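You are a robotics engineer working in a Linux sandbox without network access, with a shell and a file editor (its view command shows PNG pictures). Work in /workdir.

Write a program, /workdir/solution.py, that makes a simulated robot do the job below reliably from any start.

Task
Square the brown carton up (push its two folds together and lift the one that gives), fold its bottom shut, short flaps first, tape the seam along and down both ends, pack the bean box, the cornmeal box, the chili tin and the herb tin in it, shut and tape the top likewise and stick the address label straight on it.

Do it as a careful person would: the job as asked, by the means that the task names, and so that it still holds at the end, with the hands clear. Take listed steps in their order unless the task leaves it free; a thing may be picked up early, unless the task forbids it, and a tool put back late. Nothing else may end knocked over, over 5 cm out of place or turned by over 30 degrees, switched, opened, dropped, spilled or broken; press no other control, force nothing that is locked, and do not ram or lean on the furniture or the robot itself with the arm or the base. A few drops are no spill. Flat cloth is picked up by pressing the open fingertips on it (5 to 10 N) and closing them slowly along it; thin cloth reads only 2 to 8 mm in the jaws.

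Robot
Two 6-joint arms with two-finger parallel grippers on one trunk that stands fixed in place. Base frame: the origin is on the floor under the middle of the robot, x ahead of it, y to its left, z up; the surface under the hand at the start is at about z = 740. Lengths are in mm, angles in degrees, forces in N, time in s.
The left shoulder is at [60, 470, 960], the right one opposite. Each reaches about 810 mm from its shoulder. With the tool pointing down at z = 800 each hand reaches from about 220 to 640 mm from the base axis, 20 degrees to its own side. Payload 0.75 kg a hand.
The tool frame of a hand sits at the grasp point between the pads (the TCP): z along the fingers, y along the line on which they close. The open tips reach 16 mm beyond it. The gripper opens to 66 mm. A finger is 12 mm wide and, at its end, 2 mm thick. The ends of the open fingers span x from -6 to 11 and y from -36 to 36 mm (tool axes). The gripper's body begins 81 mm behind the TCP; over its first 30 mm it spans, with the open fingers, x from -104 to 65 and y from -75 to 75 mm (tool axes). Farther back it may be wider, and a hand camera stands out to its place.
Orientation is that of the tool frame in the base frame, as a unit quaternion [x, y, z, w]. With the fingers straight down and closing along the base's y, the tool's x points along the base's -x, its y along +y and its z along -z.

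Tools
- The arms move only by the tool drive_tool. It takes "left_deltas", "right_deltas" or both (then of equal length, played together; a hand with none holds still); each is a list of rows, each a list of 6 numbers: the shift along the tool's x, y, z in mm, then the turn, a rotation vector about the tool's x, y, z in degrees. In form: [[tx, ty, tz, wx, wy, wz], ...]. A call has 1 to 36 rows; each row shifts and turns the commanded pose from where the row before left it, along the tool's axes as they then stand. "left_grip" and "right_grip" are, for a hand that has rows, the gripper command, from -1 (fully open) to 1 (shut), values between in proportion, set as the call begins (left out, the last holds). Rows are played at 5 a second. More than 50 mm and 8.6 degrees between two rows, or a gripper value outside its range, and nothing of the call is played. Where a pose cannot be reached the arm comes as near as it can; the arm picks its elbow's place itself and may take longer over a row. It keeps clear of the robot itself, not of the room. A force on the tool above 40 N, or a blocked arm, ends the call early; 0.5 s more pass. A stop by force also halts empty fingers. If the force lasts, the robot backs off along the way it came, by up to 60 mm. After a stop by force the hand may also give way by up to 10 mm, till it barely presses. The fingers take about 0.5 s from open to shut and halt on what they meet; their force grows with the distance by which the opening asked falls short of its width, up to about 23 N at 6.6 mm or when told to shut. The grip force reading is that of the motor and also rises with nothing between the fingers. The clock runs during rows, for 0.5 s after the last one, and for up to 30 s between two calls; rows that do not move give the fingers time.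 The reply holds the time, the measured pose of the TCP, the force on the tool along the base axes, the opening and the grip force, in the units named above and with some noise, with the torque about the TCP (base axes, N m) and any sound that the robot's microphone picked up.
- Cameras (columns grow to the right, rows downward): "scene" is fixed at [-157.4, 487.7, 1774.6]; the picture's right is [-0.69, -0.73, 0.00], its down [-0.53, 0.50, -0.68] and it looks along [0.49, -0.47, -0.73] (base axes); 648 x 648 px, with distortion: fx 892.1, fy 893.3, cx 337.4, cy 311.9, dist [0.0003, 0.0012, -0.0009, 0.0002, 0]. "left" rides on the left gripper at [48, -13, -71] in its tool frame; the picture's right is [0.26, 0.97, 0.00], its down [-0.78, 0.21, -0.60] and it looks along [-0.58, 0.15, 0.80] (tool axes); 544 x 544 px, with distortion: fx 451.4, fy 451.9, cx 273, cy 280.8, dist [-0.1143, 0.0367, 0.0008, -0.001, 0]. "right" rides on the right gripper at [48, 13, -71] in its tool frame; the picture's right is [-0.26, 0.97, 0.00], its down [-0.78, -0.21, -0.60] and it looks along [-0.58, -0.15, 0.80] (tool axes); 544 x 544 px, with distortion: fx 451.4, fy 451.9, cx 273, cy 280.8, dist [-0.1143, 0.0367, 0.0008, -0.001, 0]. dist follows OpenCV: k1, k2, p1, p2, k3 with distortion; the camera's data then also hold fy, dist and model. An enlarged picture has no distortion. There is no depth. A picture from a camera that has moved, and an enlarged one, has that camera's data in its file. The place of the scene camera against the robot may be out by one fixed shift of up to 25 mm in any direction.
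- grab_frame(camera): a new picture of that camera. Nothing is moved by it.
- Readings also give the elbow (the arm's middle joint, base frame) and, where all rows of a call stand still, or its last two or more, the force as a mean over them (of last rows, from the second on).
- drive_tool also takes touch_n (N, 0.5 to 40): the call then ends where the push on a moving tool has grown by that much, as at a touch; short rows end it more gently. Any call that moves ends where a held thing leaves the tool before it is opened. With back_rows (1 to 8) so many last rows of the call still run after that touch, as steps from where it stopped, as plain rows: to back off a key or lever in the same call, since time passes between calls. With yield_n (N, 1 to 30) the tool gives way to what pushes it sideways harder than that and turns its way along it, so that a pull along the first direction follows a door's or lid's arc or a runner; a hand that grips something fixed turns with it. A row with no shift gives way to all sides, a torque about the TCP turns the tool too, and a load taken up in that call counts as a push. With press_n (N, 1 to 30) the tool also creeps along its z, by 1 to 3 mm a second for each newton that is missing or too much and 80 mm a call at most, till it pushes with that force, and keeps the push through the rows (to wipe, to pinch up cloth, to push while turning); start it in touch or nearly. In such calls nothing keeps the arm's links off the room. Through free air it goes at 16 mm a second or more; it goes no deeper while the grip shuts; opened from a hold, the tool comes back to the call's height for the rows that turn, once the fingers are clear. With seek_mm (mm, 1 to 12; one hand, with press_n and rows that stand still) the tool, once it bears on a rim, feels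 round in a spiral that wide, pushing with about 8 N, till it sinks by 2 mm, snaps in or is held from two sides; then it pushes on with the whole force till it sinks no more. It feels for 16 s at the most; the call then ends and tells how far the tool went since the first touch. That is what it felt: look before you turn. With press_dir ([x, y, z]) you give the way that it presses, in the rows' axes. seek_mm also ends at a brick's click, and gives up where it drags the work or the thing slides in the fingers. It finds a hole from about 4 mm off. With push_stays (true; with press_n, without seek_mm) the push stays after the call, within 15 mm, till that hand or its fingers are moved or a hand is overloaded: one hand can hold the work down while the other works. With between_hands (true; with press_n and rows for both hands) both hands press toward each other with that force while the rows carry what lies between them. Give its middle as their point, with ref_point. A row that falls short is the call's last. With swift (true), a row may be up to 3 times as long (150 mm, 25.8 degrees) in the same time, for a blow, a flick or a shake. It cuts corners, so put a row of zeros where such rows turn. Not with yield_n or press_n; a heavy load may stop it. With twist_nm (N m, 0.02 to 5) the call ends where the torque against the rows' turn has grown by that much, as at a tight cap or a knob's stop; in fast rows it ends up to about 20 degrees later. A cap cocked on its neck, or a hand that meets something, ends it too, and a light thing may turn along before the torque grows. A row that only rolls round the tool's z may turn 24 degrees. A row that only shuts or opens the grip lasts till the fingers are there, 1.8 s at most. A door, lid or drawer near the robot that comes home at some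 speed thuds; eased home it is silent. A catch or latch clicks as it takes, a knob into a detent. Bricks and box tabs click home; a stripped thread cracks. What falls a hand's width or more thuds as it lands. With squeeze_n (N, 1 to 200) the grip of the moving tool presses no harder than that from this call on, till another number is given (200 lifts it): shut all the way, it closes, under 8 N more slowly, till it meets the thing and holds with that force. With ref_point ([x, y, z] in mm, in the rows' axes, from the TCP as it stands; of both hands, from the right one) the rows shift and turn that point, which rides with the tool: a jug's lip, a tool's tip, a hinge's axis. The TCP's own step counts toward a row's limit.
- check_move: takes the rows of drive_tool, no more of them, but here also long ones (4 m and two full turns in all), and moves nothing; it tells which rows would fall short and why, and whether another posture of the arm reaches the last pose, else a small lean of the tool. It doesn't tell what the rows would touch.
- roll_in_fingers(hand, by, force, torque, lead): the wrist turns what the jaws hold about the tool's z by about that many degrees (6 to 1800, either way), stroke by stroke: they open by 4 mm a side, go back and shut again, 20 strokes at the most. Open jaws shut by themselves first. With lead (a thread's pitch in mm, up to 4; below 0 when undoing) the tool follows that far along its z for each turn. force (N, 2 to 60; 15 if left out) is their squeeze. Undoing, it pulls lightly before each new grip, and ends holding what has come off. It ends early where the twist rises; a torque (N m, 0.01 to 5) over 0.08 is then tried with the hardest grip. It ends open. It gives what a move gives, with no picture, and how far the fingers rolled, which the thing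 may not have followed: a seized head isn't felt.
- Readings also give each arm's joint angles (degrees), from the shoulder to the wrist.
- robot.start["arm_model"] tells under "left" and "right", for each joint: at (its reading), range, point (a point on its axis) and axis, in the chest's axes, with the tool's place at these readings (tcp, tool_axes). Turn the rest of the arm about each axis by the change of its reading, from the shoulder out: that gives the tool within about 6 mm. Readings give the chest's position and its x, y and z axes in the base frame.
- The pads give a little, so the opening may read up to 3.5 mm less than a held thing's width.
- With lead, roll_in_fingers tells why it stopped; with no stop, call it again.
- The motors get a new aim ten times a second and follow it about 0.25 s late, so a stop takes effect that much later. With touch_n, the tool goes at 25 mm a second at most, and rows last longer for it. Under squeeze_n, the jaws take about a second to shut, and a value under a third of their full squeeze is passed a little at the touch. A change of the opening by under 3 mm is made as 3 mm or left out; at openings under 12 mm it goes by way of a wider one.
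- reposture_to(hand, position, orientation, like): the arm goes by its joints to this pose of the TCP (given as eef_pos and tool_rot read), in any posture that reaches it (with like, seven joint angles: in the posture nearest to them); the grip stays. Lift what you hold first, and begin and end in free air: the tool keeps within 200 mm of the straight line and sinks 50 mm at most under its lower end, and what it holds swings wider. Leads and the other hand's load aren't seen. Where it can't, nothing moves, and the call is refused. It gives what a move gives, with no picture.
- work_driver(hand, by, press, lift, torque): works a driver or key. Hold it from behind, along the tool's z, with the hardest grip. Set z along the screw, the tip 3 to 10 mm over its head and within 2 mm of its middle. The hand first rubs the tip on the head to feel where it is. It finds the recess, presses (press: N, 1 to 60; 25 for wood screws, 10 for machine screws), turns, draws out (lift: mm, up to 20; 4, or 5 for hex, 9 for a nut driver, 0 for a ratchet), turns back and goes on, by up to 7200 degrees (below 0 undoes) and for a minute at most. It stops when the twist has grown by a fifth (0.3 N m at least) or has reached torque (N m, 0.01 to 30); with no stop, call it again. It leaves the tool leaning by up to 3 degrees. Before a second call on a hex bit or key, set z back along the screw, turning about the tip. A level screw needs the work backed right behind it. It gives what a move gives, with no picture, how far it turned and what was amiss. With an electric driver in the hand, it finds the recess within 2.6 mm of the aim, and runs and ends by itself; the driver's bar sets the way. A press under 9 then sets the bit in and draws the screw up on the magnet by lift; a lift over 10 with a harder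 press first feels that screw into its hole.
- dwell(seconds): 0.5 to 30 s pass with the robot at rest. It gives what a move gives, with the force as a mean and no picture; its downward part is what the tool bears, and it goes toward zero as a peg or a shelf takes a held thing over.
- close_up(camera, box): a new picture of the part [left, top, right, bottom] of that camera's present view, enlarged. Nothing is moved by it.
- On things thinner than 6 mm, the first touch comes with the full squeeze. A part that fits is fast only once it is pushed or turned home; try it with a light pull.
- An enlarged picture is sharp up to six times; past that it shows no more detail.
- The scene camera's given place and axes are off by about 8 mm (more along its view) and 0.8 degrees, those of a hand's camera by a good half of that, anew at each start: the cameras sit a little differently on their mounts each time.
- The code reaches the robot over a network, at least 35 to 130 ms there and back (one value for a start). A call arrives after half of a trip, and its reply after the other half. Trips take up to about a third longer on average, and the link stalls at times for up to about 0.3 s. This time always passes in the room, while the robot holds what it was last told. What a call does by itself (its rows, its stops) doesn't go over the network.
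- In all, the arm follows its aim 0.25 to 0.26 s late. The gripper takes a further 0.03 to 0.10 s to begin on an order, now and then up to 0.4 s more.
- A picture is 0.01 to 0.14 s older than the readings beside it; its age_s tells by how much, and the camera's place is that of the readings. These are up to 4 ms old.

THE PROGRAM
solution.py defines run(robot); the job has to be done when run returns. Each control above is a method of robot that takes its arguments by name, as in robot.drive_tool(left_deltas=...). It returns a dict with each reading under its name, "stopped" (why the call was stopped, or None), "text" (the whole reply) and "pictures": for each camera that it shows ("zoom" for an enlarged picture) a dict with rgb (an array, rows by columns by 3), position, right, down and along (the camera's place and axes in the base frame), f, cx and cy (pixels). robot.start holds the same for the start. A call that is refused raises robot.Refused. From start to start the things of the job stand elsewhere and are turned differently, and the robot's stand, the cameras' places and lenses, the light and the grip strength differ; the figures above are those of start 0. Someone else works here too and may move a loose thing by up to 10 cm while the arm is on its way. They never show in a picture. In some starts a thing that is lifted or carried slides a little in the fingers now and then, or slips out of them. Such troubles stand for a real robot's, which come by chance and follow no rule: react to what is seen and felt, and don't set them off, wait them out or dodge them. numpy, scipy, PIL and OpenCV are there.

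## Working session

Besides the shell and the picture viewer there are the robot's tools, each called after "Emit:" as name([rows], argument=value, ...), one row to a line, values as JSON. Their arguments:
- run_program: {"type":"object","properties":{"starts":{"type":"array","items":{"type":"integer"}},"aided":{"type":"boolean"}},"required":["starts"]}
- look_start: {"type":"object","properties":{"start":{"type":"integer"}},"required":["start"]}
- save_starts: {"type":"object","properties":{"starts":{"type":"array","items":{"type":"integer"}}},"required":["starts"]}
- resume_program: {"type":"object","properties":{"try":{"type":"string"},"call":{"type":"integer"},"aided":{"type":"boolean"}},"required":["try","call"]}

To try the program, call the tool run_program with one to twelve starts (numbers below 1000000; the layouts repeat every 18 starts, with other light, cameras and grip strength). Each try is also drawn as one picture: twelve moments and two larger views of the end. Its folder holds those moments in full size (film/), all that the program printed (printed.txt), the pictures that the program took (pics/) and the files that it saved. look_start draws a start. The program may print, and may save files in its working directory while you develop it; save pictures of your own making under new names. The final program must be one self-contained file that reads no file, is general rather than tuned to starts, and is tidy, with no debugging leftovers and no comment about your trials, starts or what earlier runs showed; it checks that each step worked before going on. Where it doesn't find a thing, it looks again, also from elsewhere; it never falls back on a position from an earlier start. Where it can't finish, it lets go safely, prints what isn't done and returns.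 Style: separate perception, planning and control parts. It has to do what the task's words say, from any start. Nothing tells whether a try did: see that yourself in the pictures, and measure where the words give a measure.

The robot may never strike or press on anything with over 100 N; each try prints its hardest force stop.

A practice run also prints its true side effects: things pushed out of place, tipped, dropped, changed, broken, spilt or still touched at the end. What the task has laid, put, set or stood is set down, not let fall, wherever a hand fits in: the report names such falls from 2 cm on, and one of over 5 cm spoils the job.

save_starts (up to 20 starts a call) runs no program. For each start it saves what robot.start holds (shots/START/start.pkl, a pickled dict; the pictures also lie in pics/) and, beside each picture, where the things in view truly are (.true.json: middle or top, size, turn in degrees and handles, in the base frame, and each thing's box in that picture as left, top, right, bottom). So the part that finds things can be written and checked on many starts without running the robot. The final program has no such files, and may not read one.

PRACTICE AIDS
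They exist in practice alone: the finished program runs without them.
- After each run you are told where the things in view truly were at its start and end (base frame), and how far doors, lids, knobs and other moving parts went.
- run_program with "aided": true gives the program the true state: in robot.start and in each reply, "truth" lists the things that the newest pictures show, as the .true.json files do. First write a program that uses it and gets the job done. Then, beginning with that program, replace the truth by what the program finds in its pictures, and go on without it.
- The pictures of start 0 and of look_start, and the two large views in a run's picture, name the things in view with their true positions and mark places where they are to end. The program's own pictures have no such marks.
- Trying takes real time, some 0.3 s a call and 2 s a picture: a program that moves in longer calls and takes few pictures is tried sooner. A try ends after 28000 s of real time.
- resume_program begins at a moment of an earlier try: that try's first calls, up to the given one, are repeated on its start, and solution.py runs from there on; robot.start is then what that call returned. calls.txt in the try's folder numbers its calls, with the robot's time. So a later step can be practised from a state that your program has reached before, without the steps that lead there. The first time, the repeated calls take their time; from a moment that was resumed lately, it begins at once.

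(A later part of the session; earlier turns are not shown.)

```bash
cd /workdir; ls; wc -l parts/*.py
```

```text
build
dev
last
parts
pics
py
runs
shots
solution.py
start0
   18 parts/00_head.py
  135 parts/10_geometry.py
  109 parts/20_arm.py
  146 parts/30_things.py
  183 parts/40_views.py
  162 parts/45_finding.py
   75 parts/50_routes.py
  146 parts/55_moves.py
   95 parts/57_choices.py
  198 parts/60_control.py
  175 parts/65_skills.py
  324 parts/70_job.py
 1766 total
```

```bash
cd /workdir; cat parts/70_job.py
```

```text
# ======================================================================================================================
# The job
# ======================================================================================================================

# From where the standing carton is looked at, in this order: hand, azimuth, tilt and distance.
VIEWPOINTS = [("left", -60, 55, 400), ("right", 150, 12, 350), ("right", 75, 66, 380), ("left", -80, 30, 380),
              ("right", 40, 45, 420), ("left", -35, 45, 420)]


class Job(Worker):
    """The steps of the job, each of which checks its own outcome."""

    def __init__(self, robot):
        super().__init__(robot)
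        self.sites = self.holding = None

    def make_room(self):
        """Chooses where to work, and puts the goods that stand there aside."""
        found = self.scene.spots["flat carton"]
        self.sites = choose_sites(self.spaces([*GOODS, "flat carton", "table"]), found)
        room = working_room(self.sites, found)
        for _ in range(3 * len(GOODS)):
            names = [name for name in GOODS if gap_between(blocks_of(GOODS[name], self.scene.spots[name]), room) < -8]
            if not names:
                return
            if not (any(self.shift(name, free_places(self.scene, name, room)) for name in names)
                    or any(self.hand_over(name, "left", goods_grasps(name, (0, 24, -24))) for name in names)):
                break
        raise Trouble("the goods could not be put aside")

    def sight_flat(self):
        last = self.scene.spots["flat carton"]
        self.park("left")
        view = self.look("right", last @ vec(0, -HALF_WIDTH, 0), 30, 12, 420)
        spot = find([view], FLAT, last, 130, 45) or self.seek("flat carton")
        (x, y, yaw), _, _ = fit_outline([view], "brown", lambda v: Carton.lying(level(v[0], v[1], TABLE, v[2]), 2).solids(),
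                                        (*spot.p[:2], spot.yaw), (8, 8, 3), (9, 6, 4, 3))
        self.scene.spots["flat carton"] = level(x, y, TABLE, yaw)
        return self.scene.spots["flat carton"]

    def place_flat(self):
        """Drags the flat carton, one end at a time, to where both hands reach its folds."""
        goal = self.sites.flat
        for _ in range(8):
            spot = self.sight_flat()
            misses = {along: norm(goal @ (Y * along) - spot @ (Y * along)) for along in (70, -220)}
            if max(misses.values()) < 14:
                return
            along = 70 if misses[70] > 14 else -220
            space = self.space("right", ["flat carton", "table"], 0)
            ways = [[flat_drag(spot.blend(goal, share), along, turn) for share in (0, 0.5, 1)] for turn in range(0, 360, 30)]
            way = max(ways, key=lambda poses: space.rate(poses) - abs(self.arms["right"].chain.solve(poses[0])[5]) / 50)
            self.travel("right", way[0].moved(Z * 40), 0)
            self.hands.move({"right": way[0].moved(Z * 3)}, step=12)
            self.hands.move({"right": way[:1] * 5 + way[1:]}, step=10, press_n=6)
            self.hands.withdraw("right", Z * 50)
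        raise Trouble("the flat carton could not be drawn into place")

    def sight_tube(self, spot):
        """Finds the lying carton, however far it is open; gives its spot and its corner's angle."""
        def build(values):
            return Carton.lying(level(*values[:2], TABLE, values[2]), values[3])

        starts = [(spot.p[0], spot.p[1] + shift, spot.yaw, corner) for corner in range(2, 136, 22) for shift in (-50, 0, 50, 100)]
        views, middle = [], spot @ vec(-30, 0, 75)
        for round_ in range(2):
            views += [self.look("right", middle, 40 + 40 * round_, 35, 400), self.look("left", middle, -55 - 25 * round_, 45, 420)]
            values = find_carton(views, build, starts, (16, 16, 5, 10))
            if values is not None:
                self.scene.spots.pop("flat carton", None)
                self.scene.carton = build(values)
                return level(*values[:2], TABLE, values[2]), max(values[3], 2)
        raise Trouble("the carton is not to be made out")

    def lift_fold(self, spot, corner, rise):
        """Pushes the folds together and lifts the right one, rise above its middle; True if it came along."""
        hands = self.hands
        outward = {hand: spot.y * SIDE[hand] for hand in HANDS}
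        starts = {"left": fold_stop(spot, corner).moved(outward["left"] * 8),
                  "right": fold_hook(spot, corner).moved(outward["right"] * 8 + Z * rise)}
        for hand, opening in (("right", FULL_OPENING), ("left", 0)):
            self.travel(hand, starts[hand].ahead(-50), opening)
        hands.move({hand: starts[hand].moved(Z * 6) for hand in HANDS}, step=12)
        hands.move({"left": pressing(starts["left"], -3 * Z), "right": starts["right"]}, step=4)
        hands.settle("right")
        stages = [(corner, 3)] + [stage for stage in ((2.1, 15), (4, 24), (10, 26), (20, 16), (32, 9), (45, 5)) if stage[0] > corner]
        hands.move({"left": [pressing(fold_stop(spot, angle), force * outward["right"] - 3 * Z) for angle, force in stages],
                    "right": [pressing(fold_hook(spot, angle).moved(Z * rise * (angle < 20)), force * outward["left"])
                              for angle, force in stages]}, step=7)
        view = self.snap("right")
        return max((corner, 45), key=lambda angle: likeness([view], "brown", Carton.lying(spot, angle).solids())) >= 45

    def bend_over(self, spot, corner):
        """Opens the carton on, and bends it so far past square that it springs back to square; gives its spot."""
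        hands, tube = self.hands, spot.moved(spot.y * ((self.sites.tube.p - spot.p) @ spot.y))
        stages = [(spot.blend(tube, share), corner + (90 - corner) * share) for share in np.linspace(0.1, 1, 10)]
        hands.move({"left": [pressing(fold_stop(*stage).moved(Z * 3), -4 * spot.y) for stage in stages],
                    "right": [pressing(fold_hook(*stage), 4 * spot.y) for stage in stages]}, step=12)
        hands.move({"right": pressing(top_drag(tube, 90), 4 * spot.y - 18 * Z)}, step=5, turn=3)
        away = fold_stop(tube, 90).ahead(-30)
        hands.move({"left": [away, away.moved(tube.y * 110 + Z * 130)]})
        hands.move({"right": [pressing(top_drag(tube, angle), np.interp(angle, (100, 135), (-18, -7)) * Z + 3 * spot.y)
                              for angle in np.linspace(94, 135, 10)]}, step=8)
        hands.call("dwell", seconds=8)
        hands.move({"right": [pressing(top_drag(tube, angle), -4 * Z) for angle in np.linspace(130, 105, 6)]
                    + [top_drag(tube, 100).moved(Z * 50)]}, step=12)
        return tube

    def square(self):
        spot, corner = self.scene.spots["flat carton"], 2
        for rise in (1, -2, 4, 1, 7):
            if self.lift_fold(spot, corner, rise):
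                spot = self.bend_over(spot, max(corner, 45))
            else:
                self.hands.move({hand: self.hands.pose(hand).ahead(-50).moved(Y * 10 * SIDE[hand]) for hand in HANDS})
            self.scene.carton = Carton.lying(spot, 90)
            spot, corner = self.sight_tube(spot)
            if corner > 80:
                return
        raise Trouble("the carton would not stay square")

    def stand(self):
        """Takes the tube by a short flap and stands it on the station, bottom up."""
        hands, tube = self.hands, self.scene.carton
        goal = Carton.standing(self.sites.station, tube.corner, (0, 0, 0, 0), False)
        pinch = flap_pinch(tube)
        self.park("left")
        self.travel("right", (tube.pose @ pinch).ahead(-50), 40)
        hands.move({"right": tube.pose @ pinch}, step=12)
        if not 0.5 < hands.grip("right", 0, squeeze_n=200) < 7:
            raise Trouble("the flap is not in the hand")
        hands.move({"right": [frame @ pinch for frame in turning_up(tube, goal)]}, step=20)
        hands.move({"right": goal.pose @ pinch}, step=6)
        hands.grip("right", 30)
        hands.move({"right": (goal.pose @ pinch).ahead(-50)}, step=15)
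        self.scene.carton = goal

    def sight_carton(self, hands=HANDS):
        """Finds the standing carton again: where it is, how square it is and how its upper flaps stand."""
        known = self.scene.carton

        def build(values):
            return Carton(level(*values[:2], known.pose.p[2], values[2]), values[3], values[4:], known.lower)

        place = vec(*known.pose.p[:2], known.pose.yaw, known.corner)
        starts = [np.r_[place, known.upper]]
        starts += [np.r_[place, known.with_flaps({side: angle}).upper] for side in range(4) for angle in (0, 45)]
        views = []
        for hand, *viewpoint in (entry for entry in VIEWPOINTS if entry[0] in hands):
            views.append(self.look(hand, known.pose.p - Z * 25, *viewpoint))
            if len(views) == 3:
                starts += [starts[0] + np.r_[x, y, np.zeros(6)] for x in (-60, 0, 60) for y in (-60, 0, 60)]
            values = find_carton(views, build, starts, (12, 12, 4, 3, 12, 12, 12, 12)) if len(views) > 1 else None
            if values is not None:
                self.scene.carton = build(values)
                return self.scene.carton
        raise Trouble("the carton is not to be made out")

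    def fold_short(self, side):
        """Bends a short flap so far in that it stays nearly shut."""
        hands, carton = self.hands, self.scene.carton
        farthest = 131 if carton.lower.any() else 138

        def pull(angle, depth):
            return flap_pull(carton, side, angle, 1, 1 if side == FAR else -1, depth, 46 if side == FAR else 42)

        first = max(carton.upper[side] - 4, -10)
        self.travel("right", pull(first, -35), 0)
        hands.move({"right": [pull(angle, np.interp(angle, (first, first + 3, 30, 60), (0, 8, 6, 2)))
                              for angle in np.r_[first, np.linspace(first + 3, farthest, 24)]]}, step=10)
        hands.call("dwell", seconds=6)
        hands.move({"right": [pull(122, 0), pull(108, 0), pull(108, -130)]})
        self.scene.carton = carton.with_flaps({side: 78})

    def fold_shorts(self):
        self.sight_carton()
        self.park("left")
        self.fold_short(FAR)
        self.sight_carton()
        self.park("left")
        self.fold_short(NEAR)
        self.sight_carton()

    def fold_longs(self):
        """Folds the long flaps over the short ones, which the right hand holds down till the first one covers them."""
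        hands, carton = self.hands, self.scene.carton

        def push(side, first, last, depth):
            return [flap_push(carton, side, angle, depth) for angle in np.linspace(first, last, int(abs(last - first) / 5) + 2)]

        self.travel("right", short_flap_hold(carton, 110), FULL_OPENING)
        self.travel("left", flap_push(carton, LEFT, carton.upper[LEFT], -25), 0)
        hands.move({"right": short_flap_hold(carton, 35)})
        hands.move({"right": short_flap_hold(carton, -6)}, step=6)
        hands.move({"left": push(LEFT, carton.upper[LEFT], 35, 6)}, step=8, hold=1)
        hands.move({"right": [short_flap_hold(carton, 40), short_flap_hold(carton, 110),
                              short_flap_hold(carton, 120).moved(-carton.pose.y * 100)]})
        hands.move({"left": push(LEFT, 35, 88, 3)}, step=10)
        self.scene.carton = carton.with_flaps({LEFT: 85})
        self.travel("right", flap_push(carton, RIGHT, carton.upper[RIGHT], -25), 0)
        hands.move({"right": push(RIGHT, carton.upper[RIGHT], 50, 6) + push(RIGHT, 55, 88, 3)}, step=8)
        hands.call("dwell", seconds=3)
        hands.move({"left": push(LEFT, 70, 45, -5) + [flap_push(carton, LEFT, 45, -70).moved(carton.pose.y * 50)]})
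        self.scene.carton = carton.with_flaps({LEFT: 60, RIGHT: 76, FAR: 88, NEAR: 88})
        self.hold_down(self.sight_carton(["left"]), -55)
        hands.move({"right": [flap_push(carton, RIGHT, 88, -35), flap_push(carton, RIGHT, 88, -70).moved(-carton.pose.y * 70)]})
        self.scene.carton = self.scene.carton.with_flaps(dict.fromkeys(range(4), 90))
        self.sight_carton(["right"])

    def hold_down(self, carton, along):
        """The left hand presses both long flaps shut, and the carton onto the table."""
        if self.holding != along:
            self.let_up(carton)
            self.travel("left", straddle(carton, along, 75).moved(carton.pose.y * 6), FULL_OPENING)
            self.hands.move({"left": [straddle(carton, along, 8), pressing(straddle(carton, along, 0), -22 * Z)]}, step=10)
            self.holding = along

    def let_up(self, carton):
        if self.holding is not None:
            along, self.holding = self.holding, None
            self.hands.move({"left": [straddle(carton, along, 30), straddle(carton, along, 75).moved(carton.pose.y * 150)]})

    def take_gun(self):
        hands, arm, spot = self.hands, self.arms["right"], self.scene.spots["tape gun"]
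        spot = self.verify(self.look("right", spot @ vec(-160, 40, 40), spot.yaw, 20, 340), "tape gun")
        pose = spot.moved(Z * GUN_HEIGHT) @ GUN_GRASP
        self.travel("right", pose.ahead(-90), 48)
        hands.settle("right")
        hands.move({"right": pose}, step=15)
        hands.grip("right", 0, squeeze_n=200)
        balls = np.vstack([block.balls() for block in blocks_of(GUN, GUN_HELD.inv() @ Pose(-Z * GUN_HEIGHT))])
        arm.load, arm.trim = Load(balls, GUN_WEIGHT, GUN_HELD.inv() @ GUN_CENTRE), np.zeros(6)
        hands.move({"right": pose.moved(Z * 120)}, step=15, hold=4)
        arm.opening = hands.opening("right")

    def put_gun_back(self):
        hands, pose = self.hands, self.scene.spots["tape gun"].moved(Z * GUN_HEIGHT) @ GUN_HELD
        self.travel("right", pose.moved(Z * 110), without=["tape gun"])
        hands.move({"right": pose.moved(Z * 30)}, step=20)
        hands.settle("right")
        hands.move({"right": pose.moved(Z * 7)}, step=6)
        hands.grip("right", 40)
        self.arms["right"].load = None
        hands.move({"right": [pose.moved(Z * 7).ahead(-40), pose.ahead(-110)]}, step=15)

    def roll(self, carton, face, places, force):
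        """Rolls the gun through places along and above the seam, making up for the arm's lag, and on the top for its force.

        Yields for each place whether tape was heard to come off, and how far the hand is ahead of its aim for want of a surface.
        """
        hands, roller, shift = self.hands, GUN_HELD.inv().p, np.zeros(2)
        way = np.eye(2)[np.argmax(np.abs(force))] * np.sign(force)
        for place in places:
            hands.move({"right": gun_at(carton, face, *(place + shift), force)}, step=6, turn=2)
            error = ((hands.pose("right") @ roller - self.arms["right"].aim @ roller) @ carton.pose.R)[::2]
            shift -= 0.5 * (error + shift) * (way == 0)
            if way[1]:
                shift[1] += 0.3 * (hands.force("right")[2] + GUN_WEIGHT + force[1])
            shift = np.clip(shift, -16, 16)
            yield hands.heard("rip"), error @ way

    def tape_far_end(self, carton):
        """Rolls tape up the far wall and over its rim."""
        hands, touch = self.hands, HALF_LENGTH + CARD + ROLLER
        self.hold_down(carton, -55)
        self.travel("right", gun_at(carton, FAR, touch + 32, -48).pose)
        for force in (6.8, 7.3, 7.8):
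            hands.move({"right": gun_at(carton, FAR, touch + 14, -48)}, step=10)
            rips = [ripped for ripped, _ in self.roll(carton, FAR, [(touch, z) for z in range(-48, 13, 5)], (-force, 0))]
            hands.move({"right": [gun_at(carton, FAR, touch + 10, 20), gun_at(carton, FAR, touch + 14, 40)]}, step=8, turn=2)
            if sum(rips) > END_STRETCHES:
                return
        raise Trouble("the tape did not take on the far end")

    def tape_top(self, carton):
        """Rolls tape along the seam; the left hand makes way once half of it holds the flaps."""
        hands, top, first, last = self.hands, ROLLER + CARD / 2, HALF_LENGTH - 22, TAPE_STRETCH - HALF_LENGTH
        self.hold_down(carton, -55)
        hands.move({"right": [gun_at(carton, TOP, first, top + height) for height in (26, 10)]}, step=10)
        way, taken = np.r_[first, first, np.arange(first, -HALF_LENGTH, -6)], first
        for along, (ripped, _) in zip(way, self.roll(carton, TOP, [(x, top) for x in way], (0, -13))):
            taken = along if ripped else taken
            if along < -8:
                self.let_up(carton)
            if taken - along > 1.5 * TAPE_STRETCH or taken < last:
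                break
        hands.move({"right": gun_at(carton, TOP, along, top + 26)}, step=10)
        if taken - along > 1.5 * TAPE_STRETCH:
            raise Trouble("the tape did not take along the top")

    def turn_wrist(self, pose):
        """Takes the gun to a pose that needs the wrist bent the other way."""
        arm = self.arms["right"]
        self.hands.move({"right": arm.chain.turn_over(arm.q, arm.chain.solve(pose, -np.sign(arm.q[4])), GUN_HELD.inv().p)}, step=15)

    def tape_near_end(self, carton):
        """Rolls tape down the near wall, and draws the gun away till the tape parts."""
        hands, touch = self.hands, -HALF_LENGTH - CARD - ROLLER
        hands.move({"right": gun_at(carton, TOP, touch, 38)}, step=10)
        self.turn_wrist(gun_at(carton, NEAR, touch - 14, 24).pose)
        self.hold_down(carton, 40)
        for first, force in ((-12, 6.5), (-6, 7), (-18, 7.5)):
            hands.move({"right": gun_at(carton, NEAR, touch - 14, first)}, step=10)
            rips, way = 0, np.r_[first, np.arange(first, -49, -5)]
            for height, (ripped, ahead) in zip(way, self.roll(carton, NEAR, [(touch, z) for z in way], (force, -0.5))):
                rips += ripped
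                if ahead > 11 or rips == END_STRETCHES:
                    break
            hands.move({"right": gun_at(carton, NEAR, touch - 10, height + 6)}, step=6, turn=2)
            if rips == END_STRETCHES:
                break
        hands.move({"right": [gun_at(carton, NEAR, touch - 14, 20), gun_at(carton, NEAR, touch - 20, 110)]}, step=15)
        self.let_up(carton)
        self.turn_wrist(gun_at(carton, TOP, touch, 120).pose)
        if rips < END_STRETCHES:
            raise Trouble("the tape did not take on the near end")

    def tape(self):
        carton = self.scene.carton
        self.take_gun()
        self.tape_far_end(carton)
        self.tape_top(carton)
        self.tape_near_end(carton)
        self.put_gun_back()
```

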